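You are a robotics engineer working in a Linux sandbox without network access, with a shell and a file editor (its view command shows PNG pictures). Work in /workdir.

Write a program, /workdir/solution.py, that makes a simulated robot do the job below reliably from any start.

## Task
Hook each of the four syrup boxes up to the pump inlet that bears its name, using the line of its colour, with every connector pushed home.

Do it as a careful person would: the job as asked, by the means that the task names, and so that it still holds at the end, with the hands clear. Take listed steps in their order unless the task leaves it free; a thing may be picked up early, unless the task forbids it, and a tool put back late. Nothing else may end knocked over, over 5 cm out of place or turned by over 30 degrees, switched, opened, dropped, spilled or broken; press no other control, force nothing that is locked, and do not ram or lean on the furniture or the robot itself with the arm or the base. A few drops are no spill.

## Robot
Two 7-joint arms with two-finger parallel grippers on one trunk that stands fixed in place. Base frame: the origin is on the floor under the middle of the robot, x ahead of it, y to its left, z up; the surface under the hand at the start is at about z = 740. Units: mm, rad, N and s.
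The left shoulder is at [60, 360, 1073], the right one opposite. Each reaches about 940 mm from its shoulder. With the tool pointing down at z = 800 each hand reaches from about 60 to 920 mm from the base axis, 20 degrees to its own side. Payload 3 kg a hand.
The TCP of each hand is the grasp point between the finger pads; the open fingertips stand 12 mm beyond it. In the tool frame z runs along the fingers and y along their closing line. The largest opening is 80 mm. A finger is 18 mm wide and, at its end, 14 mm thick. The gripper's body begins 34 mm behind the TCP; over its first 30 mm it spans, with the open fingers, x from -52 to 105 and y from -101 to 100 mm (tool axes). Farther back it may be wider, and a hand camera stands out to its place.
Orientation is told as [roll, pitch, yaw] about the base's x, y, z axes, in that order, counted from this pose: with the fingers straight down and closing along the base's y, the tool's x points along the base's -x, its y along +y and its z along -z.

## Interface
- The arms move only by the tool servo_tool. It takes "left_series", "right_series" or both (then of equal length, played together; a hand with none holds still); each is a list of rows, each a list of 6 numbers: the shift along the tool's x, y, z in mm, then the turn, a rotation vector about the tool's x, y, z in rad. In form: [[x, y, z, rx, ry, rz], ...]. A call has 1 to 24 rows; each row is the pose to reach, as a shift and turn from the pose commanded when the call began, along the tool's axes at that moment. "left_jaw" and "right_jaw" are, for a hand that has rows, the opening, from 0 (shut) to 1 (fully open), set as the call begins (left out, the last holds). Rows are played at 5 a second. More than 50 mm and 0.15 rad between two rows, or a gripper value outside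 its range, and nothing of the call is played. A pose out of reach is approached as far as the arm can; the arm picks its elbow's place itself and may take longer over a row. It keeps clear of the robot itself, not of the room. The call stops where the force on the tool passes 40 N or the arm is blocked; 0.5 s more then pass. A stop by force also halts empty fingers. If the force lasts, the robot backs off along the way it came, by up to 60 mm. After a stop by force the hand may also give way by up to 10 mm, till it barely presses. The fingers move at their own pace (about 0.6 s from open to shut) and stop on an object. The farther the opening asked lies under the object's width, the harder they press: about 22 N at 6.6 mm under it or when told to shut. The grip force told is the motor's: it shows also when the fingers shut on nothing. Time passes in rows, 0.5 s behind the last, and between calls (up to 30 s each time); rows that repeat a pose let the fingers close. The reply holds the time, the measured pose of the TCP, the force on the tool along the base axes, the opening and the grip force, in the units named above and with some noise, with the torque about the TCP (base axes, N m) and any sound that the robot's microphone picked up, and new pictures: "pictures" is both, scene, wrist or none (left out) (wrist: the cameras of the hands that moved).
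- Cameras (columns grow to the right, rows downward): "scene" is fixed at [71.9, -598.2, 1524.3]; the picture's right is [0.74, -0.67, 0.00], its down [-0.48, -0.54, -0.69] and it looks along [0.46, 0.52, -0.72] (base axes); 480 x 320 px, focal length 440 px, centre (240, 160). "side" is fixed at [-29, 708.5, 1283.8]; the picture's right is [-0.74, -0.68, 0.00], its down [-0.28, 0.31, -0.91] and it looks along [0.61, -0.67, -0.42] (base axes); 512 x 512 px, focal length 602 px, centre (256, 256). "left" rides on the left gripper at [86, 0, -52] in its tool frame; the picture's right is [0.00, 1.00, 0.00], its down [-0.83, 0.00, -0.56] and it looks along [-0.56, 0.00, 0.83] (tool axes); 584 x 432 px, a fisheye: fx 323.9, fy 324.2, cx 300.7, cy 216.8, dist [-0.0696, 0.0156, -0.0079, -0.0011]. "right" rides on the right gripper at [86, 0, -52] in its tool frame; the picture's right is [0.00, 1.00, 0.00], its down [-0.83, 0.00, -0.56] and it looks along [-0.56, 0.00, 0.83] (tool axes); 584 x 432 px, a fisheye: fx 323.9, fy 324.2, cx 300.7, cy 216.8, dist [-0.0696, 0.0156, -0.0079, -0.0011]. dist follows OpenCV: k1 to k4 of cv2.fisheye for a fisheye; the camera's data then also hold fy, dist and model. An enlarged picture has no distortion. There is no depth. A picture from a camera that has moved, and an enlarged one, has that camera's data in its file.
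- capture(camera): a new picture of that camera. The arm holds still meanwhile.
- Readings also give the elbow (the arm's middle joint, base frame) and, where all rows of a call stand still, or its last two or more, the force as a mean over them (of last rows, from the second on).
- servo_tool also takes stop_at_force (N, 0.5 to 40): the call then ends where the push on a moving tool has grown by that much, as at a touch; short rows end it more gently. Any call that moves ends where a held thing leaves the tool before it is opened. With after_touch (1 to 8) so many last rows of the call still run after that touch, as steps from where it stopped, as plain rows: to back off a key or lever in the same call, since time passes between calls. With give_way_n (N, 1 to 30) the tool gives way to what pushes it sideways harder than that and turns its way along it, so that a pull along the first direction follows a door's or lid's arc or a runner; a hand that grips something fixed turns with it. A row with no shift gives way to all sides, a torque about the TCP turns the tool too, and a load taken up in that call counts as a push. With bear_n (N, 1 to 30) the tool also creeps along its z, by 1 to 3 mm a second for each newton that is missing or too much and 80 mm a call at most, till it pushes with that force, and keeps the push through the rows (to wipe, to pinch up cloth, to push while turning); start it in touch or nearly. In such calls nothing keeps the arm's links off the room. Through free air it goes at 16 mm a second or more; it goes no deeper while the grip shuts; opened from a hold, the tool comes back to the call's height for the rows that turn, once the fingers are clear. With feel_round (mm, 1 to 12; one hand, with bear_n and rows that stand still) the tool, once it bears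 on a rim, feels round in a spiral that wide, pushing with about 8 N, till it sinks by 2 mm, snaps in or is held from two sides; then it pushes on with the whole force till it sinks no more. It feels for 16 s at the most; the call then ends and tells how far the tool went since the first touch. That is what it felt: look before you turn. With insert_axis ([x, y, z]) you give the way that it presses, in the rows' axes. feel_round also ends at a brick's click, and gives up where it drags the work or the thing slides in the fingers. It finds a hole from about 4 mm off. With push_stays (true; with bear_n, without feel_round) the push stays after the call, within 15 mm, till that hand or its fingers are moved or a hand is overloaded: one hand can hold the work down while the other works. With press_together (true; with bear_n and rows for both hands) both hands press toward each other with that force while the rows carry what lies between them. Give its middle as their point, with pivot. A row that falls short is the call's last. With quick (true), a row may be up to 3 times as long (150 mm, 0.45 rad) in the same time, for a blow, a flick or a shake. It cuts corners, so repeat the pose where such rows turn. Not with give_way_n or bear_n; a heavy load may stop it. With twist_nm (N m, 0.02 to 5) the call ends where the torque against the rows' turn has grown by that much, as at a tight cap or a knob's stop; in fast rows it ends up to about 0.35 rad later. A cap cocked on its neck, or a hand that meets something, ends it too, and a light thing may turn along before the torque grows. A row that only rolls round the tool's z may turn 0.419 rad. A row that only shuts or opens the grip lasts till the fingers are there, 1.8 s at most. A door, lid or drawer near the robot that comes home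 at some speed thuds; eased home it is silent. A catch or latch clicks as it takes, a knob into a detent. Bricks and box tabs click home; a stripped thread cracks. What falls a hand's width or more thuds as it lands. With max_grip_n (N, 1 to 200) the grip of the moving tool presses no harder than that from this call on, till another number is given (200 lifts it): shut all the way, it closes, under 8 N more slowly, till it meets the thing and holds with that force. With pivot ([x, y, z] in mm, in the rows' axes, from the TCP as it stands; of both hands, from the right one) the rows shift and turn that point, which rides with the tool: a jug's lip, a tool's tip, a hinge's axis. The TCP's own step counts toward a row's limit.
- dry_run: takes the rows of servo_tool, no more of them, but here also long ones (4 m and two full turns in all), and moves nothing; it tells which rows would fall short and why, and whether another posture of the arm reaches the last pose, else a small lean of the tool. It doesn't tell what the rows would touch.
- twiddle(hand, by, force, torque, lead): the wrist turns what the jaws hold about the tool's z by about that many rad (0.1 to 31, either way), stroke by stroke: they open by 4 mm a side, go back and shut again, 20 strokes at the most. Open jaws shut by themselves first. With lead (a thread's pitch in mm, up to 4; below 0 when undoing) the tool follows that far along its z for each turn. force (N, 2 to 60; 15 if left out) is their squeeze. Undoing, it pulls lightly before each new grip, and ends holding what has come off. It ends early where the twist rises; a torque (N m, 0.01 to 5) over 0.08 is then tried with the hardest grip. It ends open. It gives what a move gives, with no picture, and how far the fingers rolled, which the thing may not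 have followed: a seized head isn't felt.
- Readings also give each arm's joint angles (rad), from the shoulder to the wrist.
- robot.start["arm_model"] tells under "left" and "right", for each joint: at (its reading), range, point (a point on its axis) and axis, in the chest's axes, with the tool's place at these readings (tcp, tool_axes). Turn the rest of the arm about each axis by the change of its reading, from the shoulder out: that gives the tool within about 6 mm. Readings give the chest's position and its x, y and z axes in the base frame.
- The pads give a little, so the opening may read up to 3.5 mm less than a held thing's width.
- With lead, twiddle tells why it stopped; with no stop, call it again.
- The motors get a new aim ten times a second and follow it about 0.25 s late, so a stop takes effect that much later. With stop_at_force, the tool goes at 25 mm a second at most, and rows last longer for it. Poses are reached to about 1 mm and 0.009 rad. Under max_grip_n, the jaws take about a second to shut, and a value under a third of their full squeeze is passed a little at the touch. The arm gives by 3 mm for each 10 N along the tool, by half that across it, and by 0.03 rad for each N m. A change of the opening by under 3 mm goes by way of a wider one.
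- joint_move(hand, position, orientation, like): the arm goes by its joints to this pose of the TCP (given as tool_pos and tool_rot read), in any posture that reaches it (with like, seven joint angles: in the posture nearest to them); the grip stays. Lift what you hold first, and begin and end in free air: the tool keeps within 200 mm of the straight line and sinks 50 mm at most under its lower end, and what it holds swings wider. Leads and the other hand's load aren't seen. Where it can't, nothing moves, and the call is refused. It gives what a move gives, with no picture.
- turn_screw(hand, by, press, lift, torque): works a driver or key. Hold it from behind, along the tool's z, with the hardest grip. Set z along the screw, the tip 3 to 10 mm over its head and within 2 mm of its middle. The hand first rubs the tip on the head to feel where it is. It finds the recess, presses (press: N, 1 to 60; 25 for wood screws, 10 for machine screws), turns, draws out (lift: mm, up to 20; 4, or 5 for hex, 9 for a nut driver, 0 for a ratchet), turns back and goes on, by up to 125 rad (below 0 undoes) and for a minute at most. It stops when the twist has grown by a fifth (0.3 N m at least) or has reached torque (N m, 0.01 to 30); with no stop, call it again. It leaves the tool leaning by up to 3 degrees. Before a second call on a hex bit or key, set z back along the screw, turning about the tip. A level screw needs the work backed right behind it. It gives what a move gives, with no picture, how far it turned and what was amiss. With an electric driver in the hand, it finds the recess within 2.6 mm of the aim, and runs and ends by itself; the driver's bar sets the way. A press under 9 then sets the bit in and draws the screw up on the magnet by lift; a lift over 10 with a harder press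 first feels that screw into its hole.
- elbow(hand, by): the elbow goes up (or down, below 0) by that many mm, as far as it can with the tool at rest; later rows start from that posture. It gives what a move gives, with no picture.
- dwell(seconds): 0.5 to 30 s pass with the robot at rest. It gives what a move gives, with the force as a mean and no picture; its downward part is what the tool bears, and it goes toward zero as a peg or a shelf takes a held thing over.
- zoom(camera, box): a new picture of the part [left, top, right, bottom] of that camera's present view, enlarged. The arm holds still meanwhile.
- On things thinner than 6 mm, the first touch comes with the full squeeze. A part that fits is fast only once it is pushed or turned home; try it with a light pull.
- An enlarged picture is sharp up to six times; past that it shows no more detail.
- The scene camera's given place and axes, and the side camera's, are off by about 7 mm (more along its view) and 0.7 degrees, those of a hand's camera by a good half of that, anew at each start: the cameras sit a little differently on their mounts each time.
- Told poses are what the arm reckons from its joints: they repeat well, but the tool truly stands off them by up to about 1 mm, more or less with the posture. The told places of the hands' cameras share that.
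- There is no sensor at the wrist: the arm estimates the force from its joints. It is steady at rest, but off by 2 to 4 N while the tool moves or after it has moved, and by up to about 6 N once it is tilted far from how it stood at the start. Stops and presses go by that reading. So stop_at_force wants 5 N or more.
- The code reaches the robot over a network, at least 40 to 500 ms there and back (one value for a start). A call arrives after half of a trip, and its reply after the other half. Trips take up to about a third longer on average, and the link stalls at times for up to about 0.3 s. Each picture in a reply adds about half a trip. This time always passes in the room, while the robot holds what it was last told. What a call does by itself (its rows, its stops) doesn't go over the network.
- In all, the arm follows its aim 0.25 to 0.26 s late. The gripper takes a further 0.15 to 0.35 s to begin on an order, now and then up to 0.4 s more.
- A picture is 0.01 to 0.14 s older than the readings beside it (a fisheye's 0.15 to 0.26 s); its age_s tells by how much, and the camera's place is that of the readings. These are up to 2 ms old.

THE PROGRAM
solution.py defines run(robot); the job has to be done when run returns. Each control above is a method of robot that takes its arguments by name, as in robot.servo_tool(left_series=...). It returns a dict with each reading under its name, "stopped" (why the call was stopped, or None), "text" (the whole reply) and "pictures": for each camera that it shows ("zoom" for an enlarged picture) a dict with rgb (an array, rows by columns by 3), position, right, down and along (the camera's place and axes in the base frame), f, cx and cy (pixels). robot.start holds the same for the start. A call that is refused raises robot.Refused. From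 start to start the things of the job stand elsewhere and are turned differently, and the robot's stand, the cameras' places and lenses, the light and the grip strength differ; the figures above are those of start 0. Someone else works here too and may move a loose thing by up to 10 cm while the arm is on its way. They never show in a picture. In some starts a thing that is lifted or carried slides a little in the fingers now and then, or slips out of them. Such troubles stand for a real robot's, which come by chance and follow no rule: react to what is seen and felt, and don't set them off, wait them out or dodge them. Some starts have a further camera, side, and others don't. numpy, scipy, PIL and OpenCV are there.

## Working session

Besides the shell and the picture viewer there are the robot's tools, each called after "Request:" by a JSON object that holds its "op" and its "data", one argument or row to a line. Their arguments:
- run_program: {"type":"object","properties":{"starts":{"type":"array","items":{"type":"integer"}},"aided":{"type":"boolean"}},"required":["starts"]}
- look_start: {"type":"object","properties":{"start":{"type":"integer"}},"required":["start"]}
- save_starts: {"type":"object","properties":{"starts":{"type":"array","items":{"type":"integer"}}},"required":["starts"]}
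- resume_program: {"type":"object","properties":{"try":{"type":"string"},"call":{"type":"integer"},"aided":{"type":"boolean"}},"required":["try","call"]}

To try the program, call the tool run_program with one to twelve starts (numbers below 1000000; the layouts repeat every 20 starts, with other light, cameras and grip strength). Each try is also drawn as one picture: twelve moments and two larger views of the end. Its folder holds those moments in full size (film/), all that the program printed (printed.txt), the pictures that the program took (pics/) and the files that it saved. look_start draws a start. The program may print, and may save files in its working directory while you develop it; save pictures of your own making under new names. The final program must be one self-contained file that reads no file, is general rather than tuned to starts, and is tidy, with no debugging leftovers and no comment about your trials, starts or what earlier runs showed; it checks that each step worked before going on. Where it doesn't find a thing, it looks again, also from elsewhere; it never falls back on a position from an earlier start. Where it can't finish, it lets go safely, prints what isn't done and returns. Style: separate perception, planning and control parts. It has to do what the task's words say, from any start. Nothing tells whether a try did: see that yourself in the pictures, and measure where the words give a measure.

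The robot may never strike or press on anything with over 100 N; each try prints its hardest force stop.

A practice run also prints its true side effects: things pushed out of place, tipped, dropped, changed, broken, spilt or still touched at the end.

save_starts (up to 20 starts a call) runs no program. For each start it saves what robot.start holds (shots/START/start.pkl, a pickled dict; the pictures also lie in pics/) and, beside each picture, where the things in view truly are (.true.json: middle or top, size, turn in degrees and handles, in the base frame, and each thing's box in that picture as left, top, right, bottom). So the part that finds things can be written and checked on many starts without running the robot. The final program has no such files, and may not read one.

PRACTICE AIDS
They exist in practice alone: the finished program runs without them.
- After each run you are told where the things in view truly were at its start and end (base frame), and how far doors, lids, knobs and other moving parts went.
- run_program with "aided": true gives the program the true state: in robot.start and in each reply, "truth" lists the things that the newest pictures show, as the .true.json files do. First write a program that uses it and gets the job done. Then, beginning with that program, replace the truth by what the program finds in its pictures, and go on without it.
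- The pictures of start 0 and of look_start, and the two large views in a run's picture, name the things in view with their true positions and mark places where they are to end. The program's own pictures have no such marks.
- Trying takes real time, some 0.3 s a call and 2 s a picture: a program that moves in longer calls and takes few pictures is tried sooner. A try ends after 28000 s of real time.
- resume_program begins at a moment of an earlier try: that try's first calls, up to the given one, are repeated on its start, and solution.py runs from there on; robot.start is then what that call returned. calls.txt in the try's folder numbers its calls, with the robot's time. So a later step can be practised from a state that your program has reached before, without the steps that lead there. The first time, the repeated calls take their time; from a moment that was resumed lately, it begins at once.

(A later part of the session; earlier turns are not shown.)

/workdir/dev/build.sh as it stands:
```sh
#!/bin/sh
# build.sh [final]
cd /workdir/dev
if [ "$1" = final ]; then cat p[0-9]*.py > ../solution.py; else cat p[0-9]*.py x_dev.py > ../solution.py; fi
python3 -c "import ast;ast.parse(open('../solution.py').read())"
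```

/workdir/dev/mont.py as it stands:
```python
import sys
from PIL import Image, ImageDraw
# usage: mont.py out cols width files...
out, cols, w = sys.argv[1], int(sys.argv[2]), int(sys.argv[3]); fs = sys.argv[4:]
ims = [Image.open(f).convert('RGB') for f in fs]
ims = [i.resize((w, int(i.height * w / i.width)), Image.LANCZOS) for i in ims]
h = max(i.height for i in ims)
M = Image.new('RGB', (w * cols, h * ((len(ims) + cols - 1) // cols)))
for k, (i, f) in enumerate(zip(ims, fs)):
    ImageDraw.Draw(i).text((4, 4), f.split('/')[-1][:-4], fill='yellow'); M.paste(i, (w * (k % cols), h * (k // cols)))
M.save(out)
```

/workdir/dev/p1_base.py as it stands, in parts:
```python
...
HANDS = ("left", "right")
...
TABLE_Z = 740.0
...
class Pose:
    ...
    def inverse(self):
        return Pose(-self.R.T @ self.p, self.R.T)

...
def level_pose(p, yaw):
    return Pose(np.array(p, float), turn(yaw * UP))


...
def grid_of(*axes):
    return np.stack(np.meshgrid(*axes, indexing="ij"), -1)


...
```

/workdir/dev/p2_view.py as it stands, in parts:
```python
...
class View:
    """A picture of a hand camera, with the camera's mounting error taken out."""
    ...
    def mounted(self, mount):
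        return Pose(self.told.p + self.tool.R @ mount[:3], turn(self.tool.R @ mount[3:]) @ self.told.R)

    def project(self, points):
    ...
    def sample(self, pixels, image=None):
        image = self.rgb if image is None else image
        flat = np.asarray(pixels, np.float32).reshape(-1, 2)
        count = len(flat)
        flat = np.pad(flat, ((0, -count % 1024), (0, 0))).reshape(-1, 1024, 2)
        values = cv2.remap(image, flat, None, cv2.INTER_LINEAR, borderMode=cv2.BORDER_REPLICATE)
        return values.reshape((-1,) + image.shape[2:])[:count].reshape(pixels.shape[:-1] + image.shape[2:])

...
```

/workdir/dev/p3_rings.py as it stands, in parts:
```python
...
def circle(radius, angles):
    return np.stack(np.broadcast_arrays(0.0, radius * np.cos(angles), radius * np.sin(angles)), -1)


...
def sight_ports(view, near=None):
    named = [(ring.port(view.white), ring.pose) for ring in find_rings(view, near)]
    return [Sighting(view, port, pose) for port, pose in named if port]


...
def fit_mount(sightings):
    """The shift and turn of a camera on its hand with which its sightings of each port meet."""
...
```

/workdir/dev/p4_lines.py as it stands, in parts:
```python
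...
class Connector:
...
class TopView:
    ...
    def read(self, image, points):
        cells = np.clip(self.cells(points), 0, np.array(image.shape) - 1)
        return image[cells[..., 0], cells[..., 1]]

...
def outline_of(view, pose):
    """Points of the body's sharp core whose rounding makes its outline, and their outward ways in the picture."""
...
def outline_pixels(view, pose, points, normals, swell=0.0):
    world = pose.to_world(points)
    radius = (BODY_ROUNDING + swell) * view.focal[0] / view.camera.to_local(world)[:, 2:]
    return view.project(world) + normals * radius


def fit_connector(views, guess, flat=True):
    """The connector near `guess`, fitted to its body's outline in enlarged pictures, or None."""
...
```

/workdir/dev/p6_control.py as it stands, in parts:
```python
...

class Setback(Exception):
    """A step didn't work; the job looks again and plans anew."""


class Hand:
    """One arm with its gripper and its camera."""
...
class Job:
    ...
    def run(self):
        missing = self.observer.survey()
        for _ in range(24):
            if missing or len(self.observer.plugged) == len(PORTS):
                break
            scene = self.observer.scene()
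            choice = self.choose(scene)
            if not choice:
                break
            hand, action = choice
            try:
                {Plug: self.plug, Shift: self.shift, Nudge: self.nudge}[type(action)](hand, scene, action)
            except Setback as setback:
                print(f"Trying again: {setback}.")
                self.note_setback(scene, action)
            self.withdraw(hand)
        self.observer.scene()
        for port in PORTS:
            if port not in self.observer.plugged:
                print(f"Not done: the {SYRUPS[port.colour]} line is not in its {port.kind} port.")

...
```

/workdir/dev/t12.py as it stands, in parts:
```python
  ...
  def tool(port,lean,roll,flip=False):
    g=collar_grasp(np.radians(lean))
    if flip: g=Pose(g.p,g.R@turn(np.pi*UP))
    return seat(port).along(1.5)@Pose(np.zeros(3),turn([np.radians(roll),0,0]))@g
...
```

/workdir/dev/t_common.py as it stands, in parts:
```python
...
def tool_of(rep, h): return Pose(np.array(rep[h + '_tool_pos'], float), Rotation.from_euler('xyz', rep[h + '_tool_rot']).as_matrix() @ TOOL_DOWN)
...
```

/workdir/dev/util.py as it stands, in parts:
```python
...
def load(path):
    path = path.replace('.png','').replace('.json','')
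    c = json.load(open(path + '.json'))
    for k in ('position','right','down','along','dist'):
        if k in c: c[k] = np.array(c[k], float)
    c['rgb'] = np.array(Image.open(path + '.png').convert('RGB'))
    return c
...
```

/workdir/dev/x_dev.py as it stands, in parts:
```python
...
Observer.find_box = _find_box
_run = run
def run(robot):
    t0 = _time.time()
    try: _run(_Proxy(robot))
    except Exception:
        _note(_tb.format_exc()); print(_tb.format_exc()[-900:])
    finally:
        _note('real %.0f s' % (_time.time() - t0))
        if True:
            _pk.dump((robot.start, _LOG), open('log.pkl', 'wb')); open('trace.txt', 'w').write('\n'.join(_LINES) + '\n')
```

View /workdir/view/a.png

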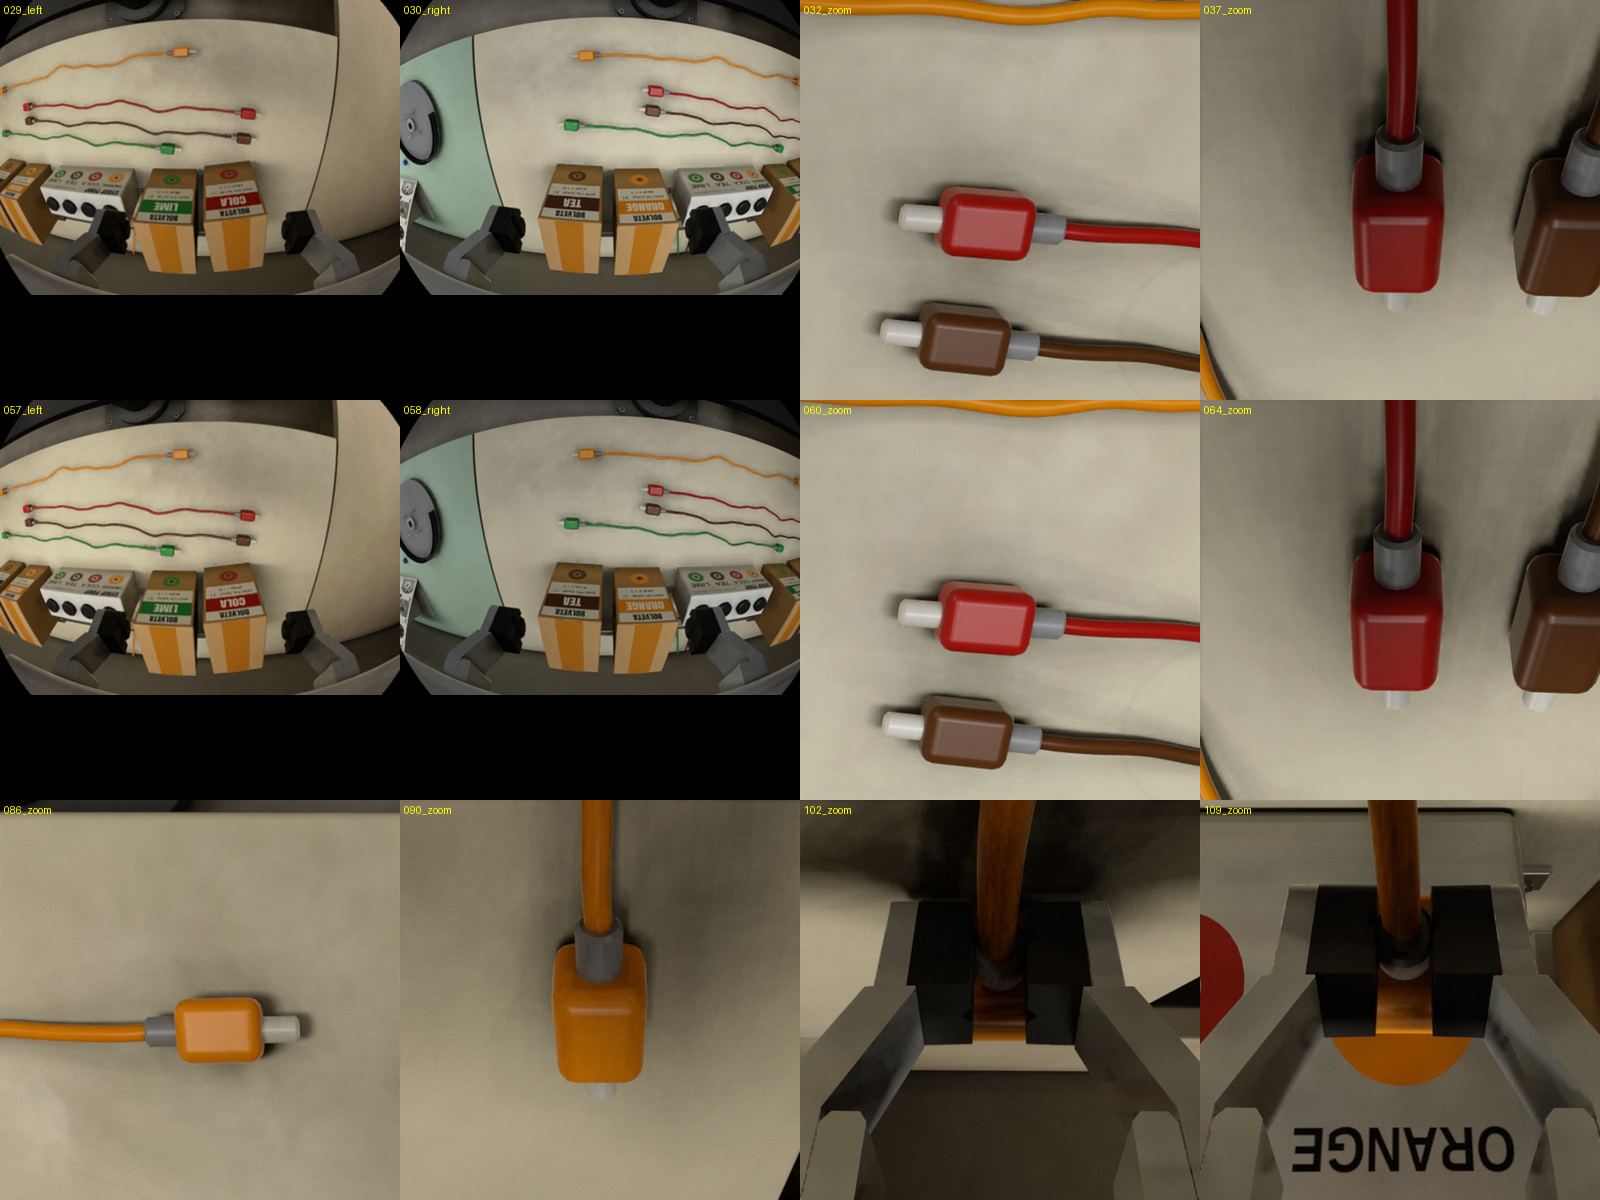

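```bash
cd /workdir; sed -i 's/for _ in range(24):/for _ in range(MOST_ACTIONS):/' dev/p6_control.py; sed -i 's/^class Setback(Exception):/MOST_ACTIONS = 24\n\n\nclass Setback(Exception):/' dev/p6_control.py; dev/build.sh; echo "MOST_ACTIONS = 2" >> solution.py
```

```text
(no output)
```

Request:
{"op": "run_program", "data": {
  "starts": [11]
}}

```text
start 11: the program ran to its end; ended at 113 s after 64 calls; force stops 0; side effects: none; picture: runs/011_start11/film.png
truly, at the start (base frame, mm): orange syrup line middle [324.0, -9.0, 744.0]; orange connector middle [316.0, 286.0, 751.0], turned 1.0 degrees; orange connector middle [328.0, -304.0, 751.0], turned -179.0 degrees; red syrup line middle [423.0, 128.0, 744.0]; red connector middle [444.0, 422.0, 751.0], turned -5.0 degrees; red connector middle [398.0, -166.0, 751.0], turned 176.0 degrees; brown syrup line middle [473.0, 123.0, 744.0]; brown connector middle [502.0, 417.0, 751.0], turned -6.0 degrees; brown connector middle [440.0, -170.0, 751.0], turned 174.0 degrees; green syrup line middle [502.0, -45.0, 744.0]; green connector middle [527.0, 249.0, 751.0], turned -5.0 degrees; green connector middle [473.0, -338.0, 751.0], turned 175.0 degrees; orange syrup box middle [670.0, -192.0, 835.0], turned -90.0 degrees; tea syrup box middle [660.0, -331.0, 835.0], turned -93.0 degrees; lime syrup box middle [670.0, 258.0, 835.0], turned -90.0 degrees; cola syrup box middle [653.0, 395.0, 835.0], turned -82.0 degrees
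truly, at the end (base frame, mm): orange syrup line middle [324.0, -9.0, 744.0]; orange connector middle [316.0, 286.0, 751.0], turned 1.0 degrees; orange connector middle [328.0, -304.0, 751.0], turned -179.0 degrees; red syrup line middle [423.0, 128.0, 744.0]; red connector middle [444.0, 422.0, 751.0], turned -5.0 degrees; red connector middle [397.0, -167.0, 751.0], turned 176.0 degrees; brown syrup line middle [473.0, 123.0, 744.0]; brown connector middle [502.0, 417.0, 751.0], turned -6.0 degrees; brown connector middle [440.0, -170.0, 751.0], turned 174.0 degrees; green syrup line middle [502.0, -45.0, 744.0]; green connector middle [527.0, 249.0, 751.0], turned -5.0 degrees; green connector middle [473.0, -338.0, 751.0], turned 175.0 degrees; cola syrup box middle [653.0, 395.0, 835.0], turned -82.0 degrees; tea syrup box middle [660.0, -331.0, 835.0], turned -93.0 degrees; orange syrup box middle [670.0, -192.0, 835.0], turned -90.0 degrees; lime syrup box middle [670.0, 258.0, 835.0], turned -90.0 degrees
Trying again: the fingers missed the red connector's collar.
Trying again: the fingers missed the red connector's collar.
Not done: the lime line is not in its pump port.
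Not done: the tea line is not in its pump port.
Not done: the cola line is not in its pump port.
Not done: the orange line is not in its pump port.
Not done: the lime line is not in its box port.
Not done: the tea line is not in its box port.
Not done: the cola line is not in its box port.
Not done: the orange line is not in its box port.
```

```bash
cd /workdir; ls runs/011_start11; sed -n 20,60p runs/011_start11/trace.txt | cut -c1-330; tail -1 runs/011_start11/trace.txt
```

```text
calls.txt
film
film.png
log.pkl
pics
printed.txt
solution.py
trace.txt
 19   capture {'camera': 'right'}
 19 fit_mount  -> [-3.3 -0.9  2.1  0.  -0.  -0. ]
 20   servo r t42 n13 {'right_jaw': 1.0} p [ 486.7 -380.  1138.2] r [-0.1 -0.1 -0.1] F [-0.4 -0.2  0.1] w 80.0  
 20 ports pump:green P(584.7 -56.7 790.0 y0.0 p0.0); pump:brown P(584.7 3.5 790.0 y-0.2 p0.0); pump:red P(584.9 63.6 790.0 y-0.3 p0.0); pump:orange P(585.1 123.9 790.0 y0.2 p0.0); box:green P(583.8 257.8 790.0 y0.2 p0.0); box:brown P(575.7 -327.4 790.0 y-2.9 p0.0); box:red P(568.2 383.0 790.0 y7.5 p0.0); box:orange P(585.6 -192.
 21   servo l t43 n6 {'left_jaw': 1.0} p [ 387.5  334.1 1126.5] r [-0.1  7.9 -0.3] F [-1.  -0.5 -0.3] w 80.0  
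 22   servo r t45 n7 {'right_jaw': 1.0} p [ 387.3 -266.8 1126.6] r [0.1 8.4 0.1] F [ 0.3 -0.1  0. ] w 80.0  
 23   capture {'camera': 'left'}
 24   capture {'camera': 'right'}
 24 scene  -> Scene(green P(474.8 -339.4 751.0 y-93.0 p0.0); green P(526.8 246.6 751.0 y84.0 p0.0); brown P(440.8 -168.4 751.0 y-96.0 p0.0); brown P(500.8 416.6 751.0 y84.0 p0.0); red P(399.8 -164.4 751.0 y-93.0 p0.0); red P(444.8 421.6 751.0 y84.0 p0.0); orange P(327.8 -305.4 751.0 y-90.0 p0.0); orange P(314.8 283.6 751.0 y90.0
 25   dry right every row is in reach
 25 choose  -> [right Plug(Connector(red P(399.8 -164.4 751.0 y-93.0 p0.0)) pump:red P(-29.0 0.0 5.6 y180.0 p-23.0) 0.00)]
 26   zoom {'camera': 'right', 'box': [328, 90, 418, 180]}
 26 fit_connector  -> Connector(red P(399.7 -164.5 751.0 y-93.9 p0.0))
 27   servo r t50 n15 {'right_jaw': 1.0} p [ 402.4 -136.1  985. ] r [  0.1 -23.1 -94.1] F [-0.3  0.8  0.7] w 80.0  
 28   servo r t56 n7 {'stop_at_force': 15.0} p [ 401.4 -135.3  860.9] r [  0.2 -23.1 -94. ] F [1.3 1.9 2.3] w 80.0  
 29   zoom {'camera': 'right', 'box': [217, 65, 383, 231]}
 29 fit_connector  -> Connector(red P(397.7 -163.7 751.0 y-94.7 p0.0))
 29 fit_connector  -> Connector(red P(398.3 -165.2 758.1 y-91.9 p-15.6))
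 30   servo r t58 n3 {'right_jaw': 0.28} p [ 401.3 -135.3  860.9] r [  0.2 -23.1 -94. ] F [0.9 1.8 2.1] w 22.4  
 30 hover_and_locate  -> P(398.3 -165.2 758.1 y-91.9 p-15.6)
 31   servo r t61 n3 {'stop_at_force': 12.0} p [ 399.7 -134.8  803. ] r [  0.   -7.4 -91.8] F [-2.   0.2  1.3] w 22.4  
 32   servo r t62 n3 {'stop_at_force': 12.0} p [ 399.5 -134.7  794.1] r [  0.   -7.4 -91.8] F [ 1.   1.1 -0.5] w 22.4  
 33   servo r t64 n4 {'stop_at_force': 8.0} p [ 399.4 -135.1  771.8] r [  0.   -7.4 -91.8] F [-1.5  0.9  1.1] w 22.4  
 34   servo r t65 n3 {'right_jaw': 0.19} p [ 399.2 -135.1  771.8] r [ -0.2  -7.2 -91.8] F [0.2 0.3 0.1] w 15.3  
 35   servo r t67 n5 {'stop_at_force': 8.0} p [ 398.8 -139.   770.7] r [ -0.2  -7.2 -91.8] F [-0.9  1.6  2.2] w 15.3  
 36   servo r t68 n3 {'right_jaw': 0.0} p [ 399.  -139.3  770.7] r [ -0.2  -7.2 -91.8] F [0.1 1.6 2. ] w 0.0  
 37   servo r t70 n3 {'right_jaw': 0.28} p [ 399.  -139.3  770.7] r [ -0.2  -7.2 -91.8] F [0.2 1.8 2.1] w 22.0  
 37 plug SETBACK the fingers missed the red connector's collar
 38   servo r t72 n6  p [ 398.  -139.6  985.5] r [ -0.1  -7.  -91.8] F [ 1.1 -0.4  1.4] w 22.0  
 39   servo l t73 n4 {'left_jaw': 1.0} p [ 387.5  333.9 1126.5] r [-0.1  7.9  0.2] F [0.8 0.6 0.7] w 80.0  
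 40   servo r t77 n17 {'right_jaw': 1.0} p [ 388.2 -266.8 1126.4] r [0.1 7.8 0.1] F [-1.5  1.   0.5] w 80.0  
 41   capture {'camera': 'left'}
 42   capture {'camera': 'right'}
 42 scene  -> Scene(green P(526.8 246.6 751.0 y81.0 p0.0); green P(473.8 -339.4 751.0 y-93.0 p0.0); brown P(500.8 416.6 751.0 y84.0 p0.0); brown P(440.8 -168.4 751.0 y-96.0 p0.0); red P(399.8 -165.4 751.0 y-90.0 p0.0); red P(444.8 422.6 751.0 y84.0 p0.0); orange P(314.8 283.6 751.0 y93.0 p0.0); orange P(327.8 -305.4 751.0 y-87.0
 43   dry right every row is in reach
 43 choose  -> [right Plug(Connector(red P(399.8 -165.4 751.0 y-90.0 p0.0)) pump:red P(-29.0 0.0 5.6 y180.0 p-23.0) 0.00)]
 44   zoom {'camera': 'right', 'box': [328, 87, 418, 177]}
 44 fit_connector  -> Connector(red P(399.5 -165.2 751.0 y-92.4 p0.0))
 45   servo r t82 n15 {'right_jaw': 1.0} p [ 400.5 -136.3  984.5] r [ -0.2 -23.1 -92.6] F [2.7 1.  1.7] w 80.0  
 46   servo r t88 n7 {'stop_at_force': 15.0} p [ 400.6 -136.   862.1] r [  0.  -23.  -92.3] F [0.3 0.6 2.2] w 80.0  
 47   zoom {'camera': 'right', 'box': [218, 64, 383, 229]}
 64 real 126 s
```

```bash
cd /workdir; cat dev/t_common.py dev/util.py; cat > dev/t14.py <<'EOF'
import sys; sys.path.insert(0,'/workdir/dev')
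from t_common import *
import pickle, json
from PIL import Image
start, log = pickle.load(open('/workdir/runs/011_start11/log.pkl','rb'))
for i,(n,kw,rep) in enumerate(log[:32]):
    if n in('zoom',): print(i+1,n,kw,rep.keys(), rep['pictures'])
print(start.keys())
EOF
python3 dev/t14.py; ls runs/011_start11/pics | grep png | tr '\n' ' '
```

```text
import pickle, glob, time, sys, json, re
src = ''.join(open(f).read() for f in sorted(glob.glob('/workdir/dev/p[0-9]*.py')))
exec(compile(src, 'all', 'exec'), globals())
import util
np.set_printoptions(precision=2, suppress=True, linewidth=170)
def tool_of(rep, h): return Pose(np.array(rep[h + '_tool_pos'], float), Rotation.from_euler('xyz', rep[h + '_tool_rot']).as_matrix() @ TOOL_DOWN)
def true_ports(s):
    out = {}
    for t in util.truth(s):
        if 'box' in t['name']:
            y = np.radians(t['yaw'] + 90); out[t['name'].split()[0]] = (np.array(t['centre']) - 85 * heading(y), np.degrees(y))
    return out
def survey_views(s, run='006'):
    st = pickle.load(open(f'/workdir/shots/{s}/start.pkl', 'rb'))
    rel = {h: View(st['pictures'][h], tool_of(st, h)).told.inverse() @ tool_of(st, h) for h in HANDS}
    out = []
    for h, rep, pic in pickle.load(open(f'/workdir/runs/{run}_start{s}/log.pkl', 'rb')):
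        if pic.get('model') == 'fisheye': tool = View(pic, Pose(np.zeros(3), np.eye(3))).told @ rel[h]
        out.append((h, View(pic, tool)))
    return out
import json, numpy as np, cv2
from PIL import Image
def load(path):
    path = path.replace('.png','').replace('.json','')
    c = json.load(open(path + '.json'))
    for k in ('position','right','down','along','dist'):
        if k in c: c[k] = np.array(c[k], float)
    c['rgb'] = np.array(Image.open(path + '.png').convert('RGB'))
    return c
def ray(c, u, v):
    x = (np.asarray(u, float) - c['cx']) / c['f']; y = (np.asarray(v, float) - c['cy']) / c.get('fy', c['f'])
    if c.get('model') == 'fisheye':
        td = np.hypot(x, y) + 1e-9; t = td.copy(); k = c['dist']
        for _ in range(10):
            t2 = t * t; t = td / (1 + t2 * (k[0] + t2 * (k[1] + t2 * (k[2] + t2 * k[3]))))
        x, y, z = np.sin(t) * x / td, np.sin(t) * y / td, np.cos(t)
    else: z = np.ones_like(x)
    d = x[..., None] * c['right'] + y[..., None] * c['down'] + z[..., None] * c['along']
    return d / np.linalg.norm(d, axis=-1, keepdims=True)
def hit(c, u, v, p, n):
    d = ray(c, u, v); n = np.array(n, float)
    return c['position'] + d * (((np.array(p, float) - c['position']) @ n) / (d @ n))[..., None]
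import glob
def truth(s):
    T = {}
    for f in glob.glob(f'/workdir/shots/{s % 20}/pics/*.true.json'):
        for t in json.load(open(f))['things']: T[(t['name'], tuple(t['centre']))] = t
    return list(T.values())
26 zoom {'camera': 'right', 'box': [328, 90, 418, 180]} dict_keys(['stopped', 'text', '5.48 times; it has an f, cx and cy of its own', 'pictures']) {'zoom': {'position': array([ 310. , -266.6, 1190.8]), 'right': array([-0.,  1.,  0.]), 'down': array([0.9 , 0.  , 0.44]), 'along': array([ 0.44,  0.  , -0.9 ]), 'f': 1776.0, 'cx': -148.2, 'cy': 786.9, 'age_s': 0.253}}
29 zoom {'camera': 'right', 'box': [217, 65, 383, 231]} dict_keys(['stopped', 'text', '3.10 times; it has an f, cx and cy of its own', 'pictures']) {'zoom': {'position': array([408.5, -34.9, 875.2]), 'right': array([ 1.  , -0.07,  0.  ]), 'down': array([-0.04, -0.54,  0.84]), 'along': array([-0.05, -0.84, -0.54]), 'f': 1004.7, 'cx': 294.3, 'cy': 536.0, 'age_s': 0.239}}
dict_keys(['stopped', 'text', 'time', 'left_tool_pos', 'left_tool_rot', 'left_contact_force', 'left_torque', 'left_grip_width', 'left_grasp_force', 'left_joint angles', 'left_elbow', 'right_tool_pos', 'right_tool_rot', 'right_contact_force', 'right_torque', 'right_grip_width', 'right_grasp_force', 'right_joint angles', 'right_elbow', 'chest position', 'chest axes', 'pictures', 'arm_model'])
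000_left.png 000_right.png 000_scene.png 000_side.png 005_left.png 007_left.png 010_left.png 012_left.png 016_right.png 019_right.png 021_right.png 024_right.png 029_left.png 030_right.png 032_zoom.png 037_zoom.png 052_left.png 053_right.png 055_zoom.png 059_zoom.png 079_left.png 080_right.png 
```

```bash
cd /workdir; cat >> dev/t_common.py <<'EOF'
def run_views(folder):
    """{call number: (hand, View)} with the mounts fitted in that run."""
    from PIL import Image
    folder = '/workdir/runs/' + folder
    data = pickle.load(open(folder + '/log.pkl', 'rb')); start, log = data[:2]
    cal = data[2] if len(data) > 2 else None
    files = sorted((f for f in glob.glob(folder + '/pics/*.png') if not f.split('/')[-1].startswith('000')), key=lambda f: int(f.split('/')[-1].split('_')[0]))
    out, rd, k = {}, dict(start), 0
    for i, (n, kw, rep) in enumerate(log):
        rd.update(rep)
        for cam, pic in rep.get('pictures', {}).items():
            h = kw.get('camera', cam)
            pic = dict(pic, rgb=np.array(Image.open(files[k]).convert('RGB'))); k += 1
            if h in HANDS: out[i + 1] = (h, View(pic, tool_of(rd, h), *(cal[h] if cal else ())))
    return out
def overlay(view, poses, path=None, scale=1):
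    im = cv2.resize(view.rgb.astype(np.uint8), None, fx=scale, fy=scale).copy()
    for pose, col in poses:
        pts, nrm = outline_of(view, pose)
        for u, v in (outline_pixels(view, pose, pts, nrm) + 0.5) * scale - 0.5: cv2.circle(im, (int(round(u)), int(round(v))), 1, col, -1)
    if path: cv2.imwrite(path, im[..., ::-1])
    return im
EOF
python3 - <<'EOF'
import re
s=open('/workdir/dev/x_dev.py').read()
s=s.replace("_pk.dump((robot.start, _LOG), open('log.pkl', 'wb'))","_pk.dump(({k: v for k, v in robot.start.items() if k != 'pictures'}, _LOG, {h.name: (h.mount, h.white) for h in _HANDS}), open('log.pkl', 'wb'))")
s=s.replace("_run = run\n","_HANDS = []\n_hi = Hand.__init__\ndef _hand_init(s, *a): _hi(s, *a); _HANDS.append(s)\nHand.__init__ = _hand_init\n_run = run\n")
open('/workdir/dev/x_dev.py','w').write(s)
EOF
cat > dev/t14.py <<'EOF'
import sys; sys.path.insert(0,'/workdir/dev')
from t_common import *
V = run_views('011_start11')
for h in HANDS:
    vs=[v for c,(hh,v) in V.items() if hh==h and c<=19]
    table = vs[0].project(grid_of(np.arange(350.0, 470, 5), np.arange(-250.0, 250, 5) + vs[0].camera.p[1], TABLE_Z))
    white = np.median(vs[0].sample(table).reshape(-1, 3), 0)
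    for v in vs: v.white=white
    m=fit_mount(sum((sight_ports(v) for v in vs),[])); print(h,m[:3],np.degrees(m[3:]),white)
    for c,(hh,v) in V.items():
        if hh==h: v.white=white; v.camera=v.mounted(m)
true=level_pose([398,-166,751],np.radians(176+90))
ims=[]
for c in (26,29):
    v=V[c][1]
    f=fit_connector([v],Connector('red',true)); print(f.pose.p,np.degrees(f.pose.yaw))
    p=v.project(true.p).astype(int)
    im=overlay(v,[(true,(0,255,0)),(f.pose,(0,0,255))],scale=3)
    ims.append(im[3*p[1]-450:3*p[1]+450,3*p[0]-400:3*p[0]+400])
cv2.imwrite('/workdir/view/a.png',np.hstack(ims)[...,::-1])
EOF
python3 dev/t14.py
```

```text
left [ 0.98  0.76 -0.58] [0.11 0.2  0.08] [167.34 155.67 130.95]
right [-3.27 -0.92  2.12] [ 0.12 -0.11 -0.08] [162.15 155.53 137.11]
[ 399.66 -164.41  751.  ] -93.87433178422857
[ 397.68 -163.69  751.  ] -94.6954864875555
```

View /workdir/view/a.png

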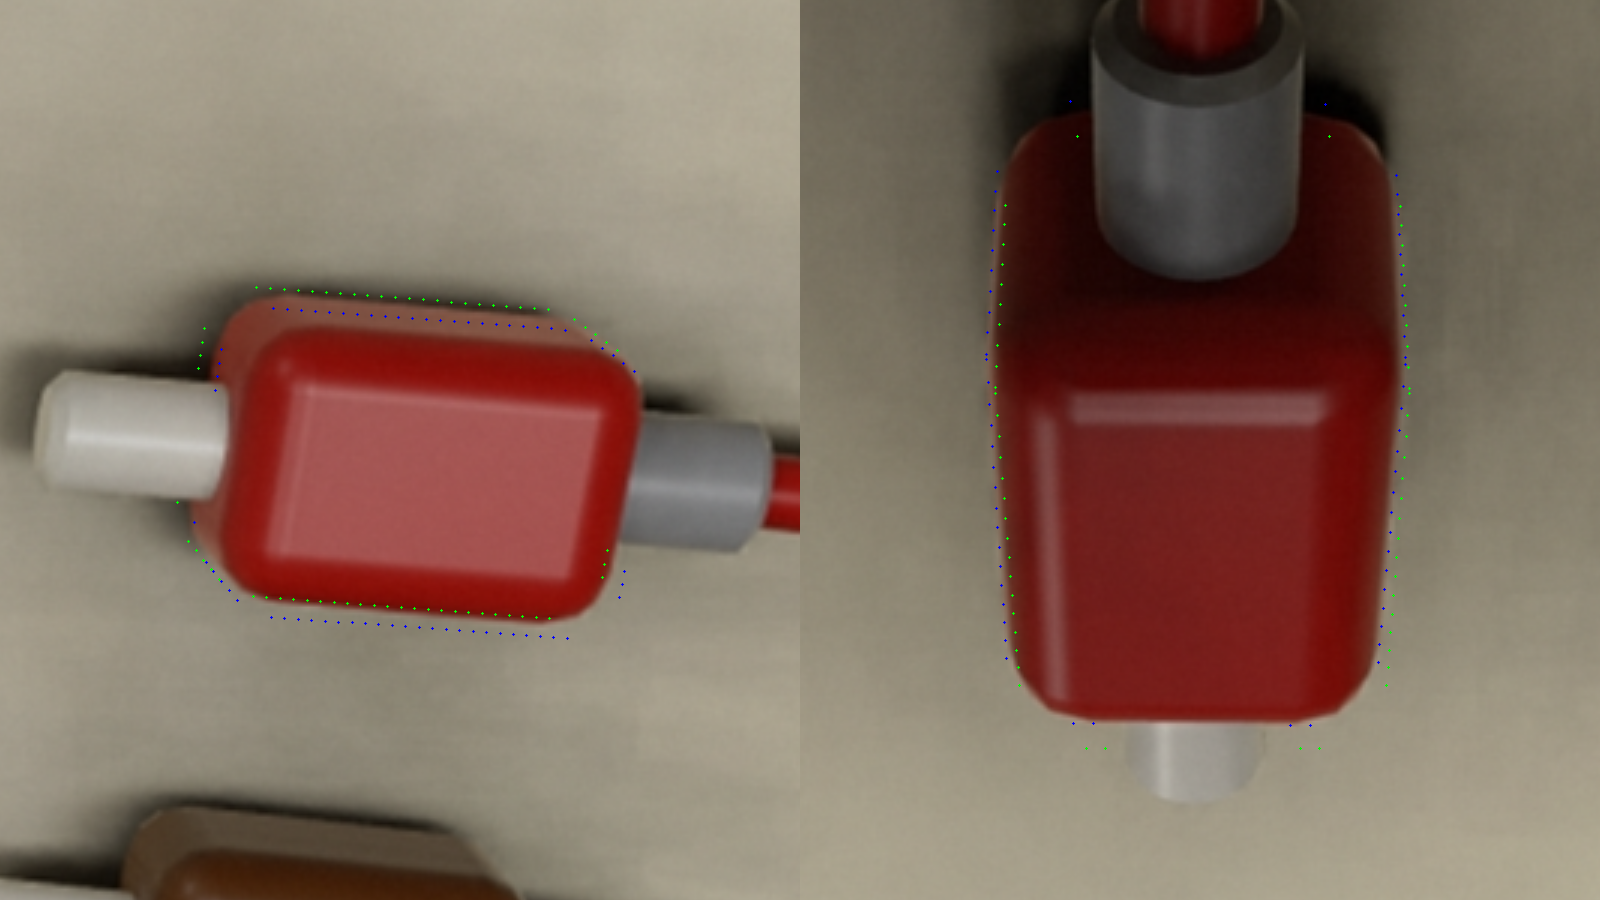

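```bash
cd /workdir; cat >> dev/t_common.py <<'EOF'
def folder_views(folder, s):
    """[(file number, hand, kind, View)] from a run's pics alone; mounts fitted from its first 8 pictures."""
    st = pickle.load(open(f'/workdir/shots/{s % 20}/start.pkl', 'rb'))
    rel = {h: View(st['pictures'][h], tool_of(st, h)).told.inverse() @ tool_of(st, h) for h in HANDS}
    files = sorted((f for f in glob.glob(f'/workdir/runs/{folder}/pics/*.png') if not f.split('/')[-1].startswith('000')), key=lambda f: int(f.split('/')[-1].split('_')[0]))
    out = []; last = {}
    for f in files:
        n, kind = f.split('/')[-1][:-4].split('_'); pic = util.load(f)
        if kind in HANDS: h = kind
        else: h = min(last, key=lambda k: np.linalg.norm(last[k] - pic['position'])) if min(np.linalg.norm(last[k] - pic['position']) for k in last) < 2 else h
        if kind in HANDS: last[h] = pic['position']
        out.append((int(n), h, kind, View(pic, View(pic, Pose(np.zeros(3), np.eye(3))).told @ rel[h])))
    for h in HANDS:
        vs = [v for n, hh, k, v in out[:8] if hh == h]
        table = vs[0].project(grid_of(np.arange(350.0, 470, 5), np.arange(-250.0, 250, 5) + vs[0].camera.p[1], TABLE_Z))
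        white = np.median(vs[0].sample(table).reshape(-1, 3), 0)
        for v in vs: v.white = white
        m = fit_mount(sum((sight_ports(v) for v in vs), []))
        for n, hh, k, v in out:
            if hh == h: v.white = white; v.camera = v.mounted(m)
    return out
EOF
P=runs/010_start0/pics; ls $P | grep png | tr '\n' ' '; python3 dev/mont.py view/a.png 10 190 $(ls $P/*zoom.png)
```

```text
000_left.png 000_right.png 000_scene.png 000_side.png 005_left.png 007_left.png 010_left.png 012_left.png 016_right.png 019_right.png 021_right.png 024_right.png 029_left.png 030_right.png 032_zoom.png 037_zoom.png 052_zoom.png 055_zoom.png 060_zoom.png 071_left.png 072_right.png 074_zoom.png 079_zoom.png 093_zoom.png 096_zoom.png 100_zoom.png 142_left.png 143_right.png 145_zoom.png 148_zoom.png 161_zoom.png 168_left.png 169_right.png 172_zoom.png 175_zoom.png 191_left.png 192_right.png 194_zoom.png 198_zoom.png 214_left.png 215_right.png 217_zoom.png 220_zoom.png 234_left.png 235_right.png 237_zoom.png 240_zoom.png 254_left.png 255_right.png 257_zoom.png 261_zoom.png 273_zoom.png 276_zoom.png 278_zoom.png 288_left.png 289_right.png 291_zoom.png 294_zoom.png 309_left.png 310_right.png 312_zoom.png 315_zoom.png 326_zoom.png 328_zoom.png 332_zoom.png 342_left.png 343_right.png 346_zoom.png 349_zoom.png 357_zoom.png 360_zoom.png 364_zoom.png 374_left.png 375_right.png 377_zoom.png 381_zoom.png 393_left.png 394_right.png 396_zoom.png 400_zoom.png 411_zoom.png 413_zoom.png 417_zoom.png 430_left.png 431_right.png 433_zoom.png 436_zoom.png 449_left.png 450_right.png 452_zoom.png 455_zoom.png 468_zoom.png 470_zoom.png 474_zoom.png 482_left.png 483_right.png 486_zoom.png 489_zoom.png 503_left.png 504_right.png 506_zoom.png 510_zoom.png 524_left.png 525_right.png 527_zoom.png 530_zoom.png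 545_left.png 546_right.png 548_zoom.png 551_zoom.png 564_left.png 565_right.png 567_zoom.png 570_zoom.png 584_left.png 585_right.png 587_zoom.png 590_zoom.png 603_zoom.png 605_zoom.png 607_zoom.png 636_left.png 637_right.png 639_zoom.png 642_zoom.png 652_left.png 653_right.png 655_zoom.png 659_zoom.png 669_left.png 670_right.png 672_zoom.png 675_zoom.png 689_left.png 690_right.png 
```

View /workdir/view/a.png

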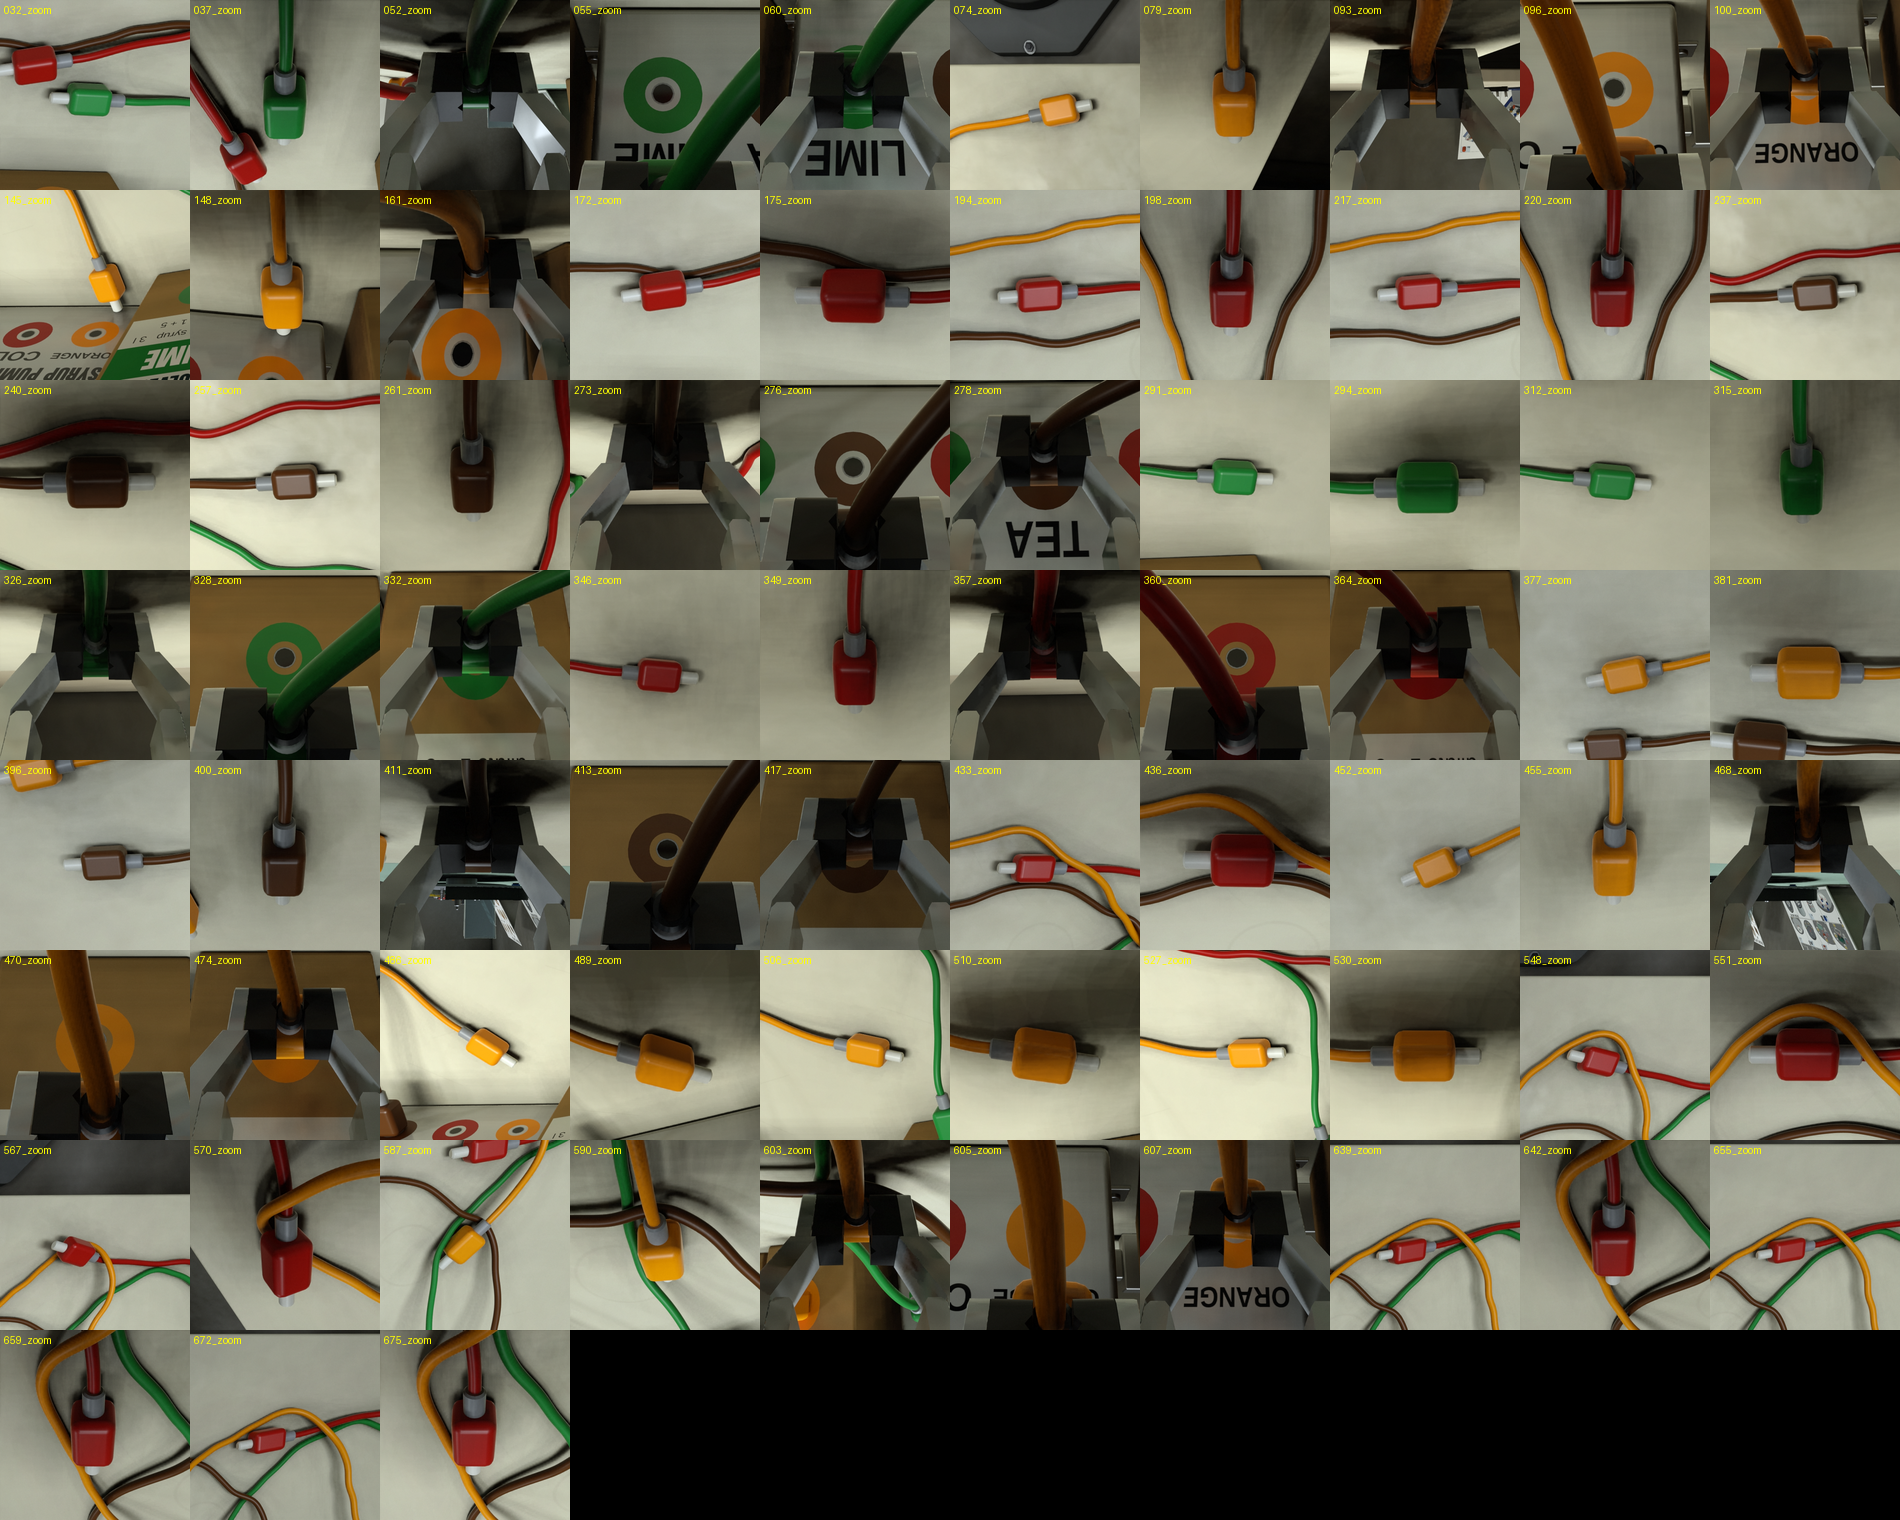

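```bash
cd /workdir; cat > dev/t15.py <<'EOF'
import sys; sys.path.insert(0,'/workdir/dev')
from t_common import *
V = folder_views('010_start0',0); V11 = folder_views('010_start11',11)
pickle.dump([[(n,h,k,v.picture,v.tool.p,v.tool.R,v.camera.p,v.camera.R,v.white) for n,h,k,v in X if k=='zoom'] for X in (V,V11)], open('/workdir/view/z010.pkl','wb'))
for n,h,k,v in V:
    if n in (52,60,93,100,161,273,278,326,332,357,364,411,417,468,474,603,607):
        print(n,h,v.tool.p,'lean %.1f'%np.degrees(np.arccos(-v.tool.R[2,2])), 'roll %.1f'%np.degrees(np.arcsin(v.tool.R[2,1])))
EOF
python3 dev/t15.py; P=runs/010_start11/pics;python3 dev/mont.py view/a.png 10 190 $(ls $P/*zoom.png)
```

```text
52 right [ 572.05 -156.16  756.12] lean 31.3 roll 0.4
60 right [ 621.2  -107.    796.13] lean 30.7 roll 0.0
93 left [387.2  165.84 757.29] lean 30.9 roll 0.3
100 left [618.89  72.98 795.88] lean 31.2 roll 0.4
161 left [623.66  70.38 757.34] lean 31.1 roll 0.1
273 left [519.2  193.28 756.27] lean 23.1 roll 0.3
278 left [619.08 -47.   795.16] lean 23.2 roll 0.1
326 left [553.44 346.67 757.53] lean 23.3 roll 0.1
332 left [576.57 161.68 795.59] lean 23.0 roll -0.1
357 left [458.94 318.72 757.18] lean 22.8 roll 0.3
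364 left [612.29 355.11 795.96] lean 23.6 roll 0.1
411 right [ 533.18 -373.05  756.21] lean 22.9 roll -0.3
417 right [ 608.12 -365.85  795.23] lean 23.1 roll 0.0
468 right [ 446.97 -377.87  756.48] lean 22.6 roll 0.4
474 right [ 574.52 -209.25  795.45] lean 22.9 roll 0.1
603 right [502.23 -64.01 767.13] lean 22.3 roll 0.2
607 right [621.2   72.87 795.73] lean 30.7 roll 0.1
```

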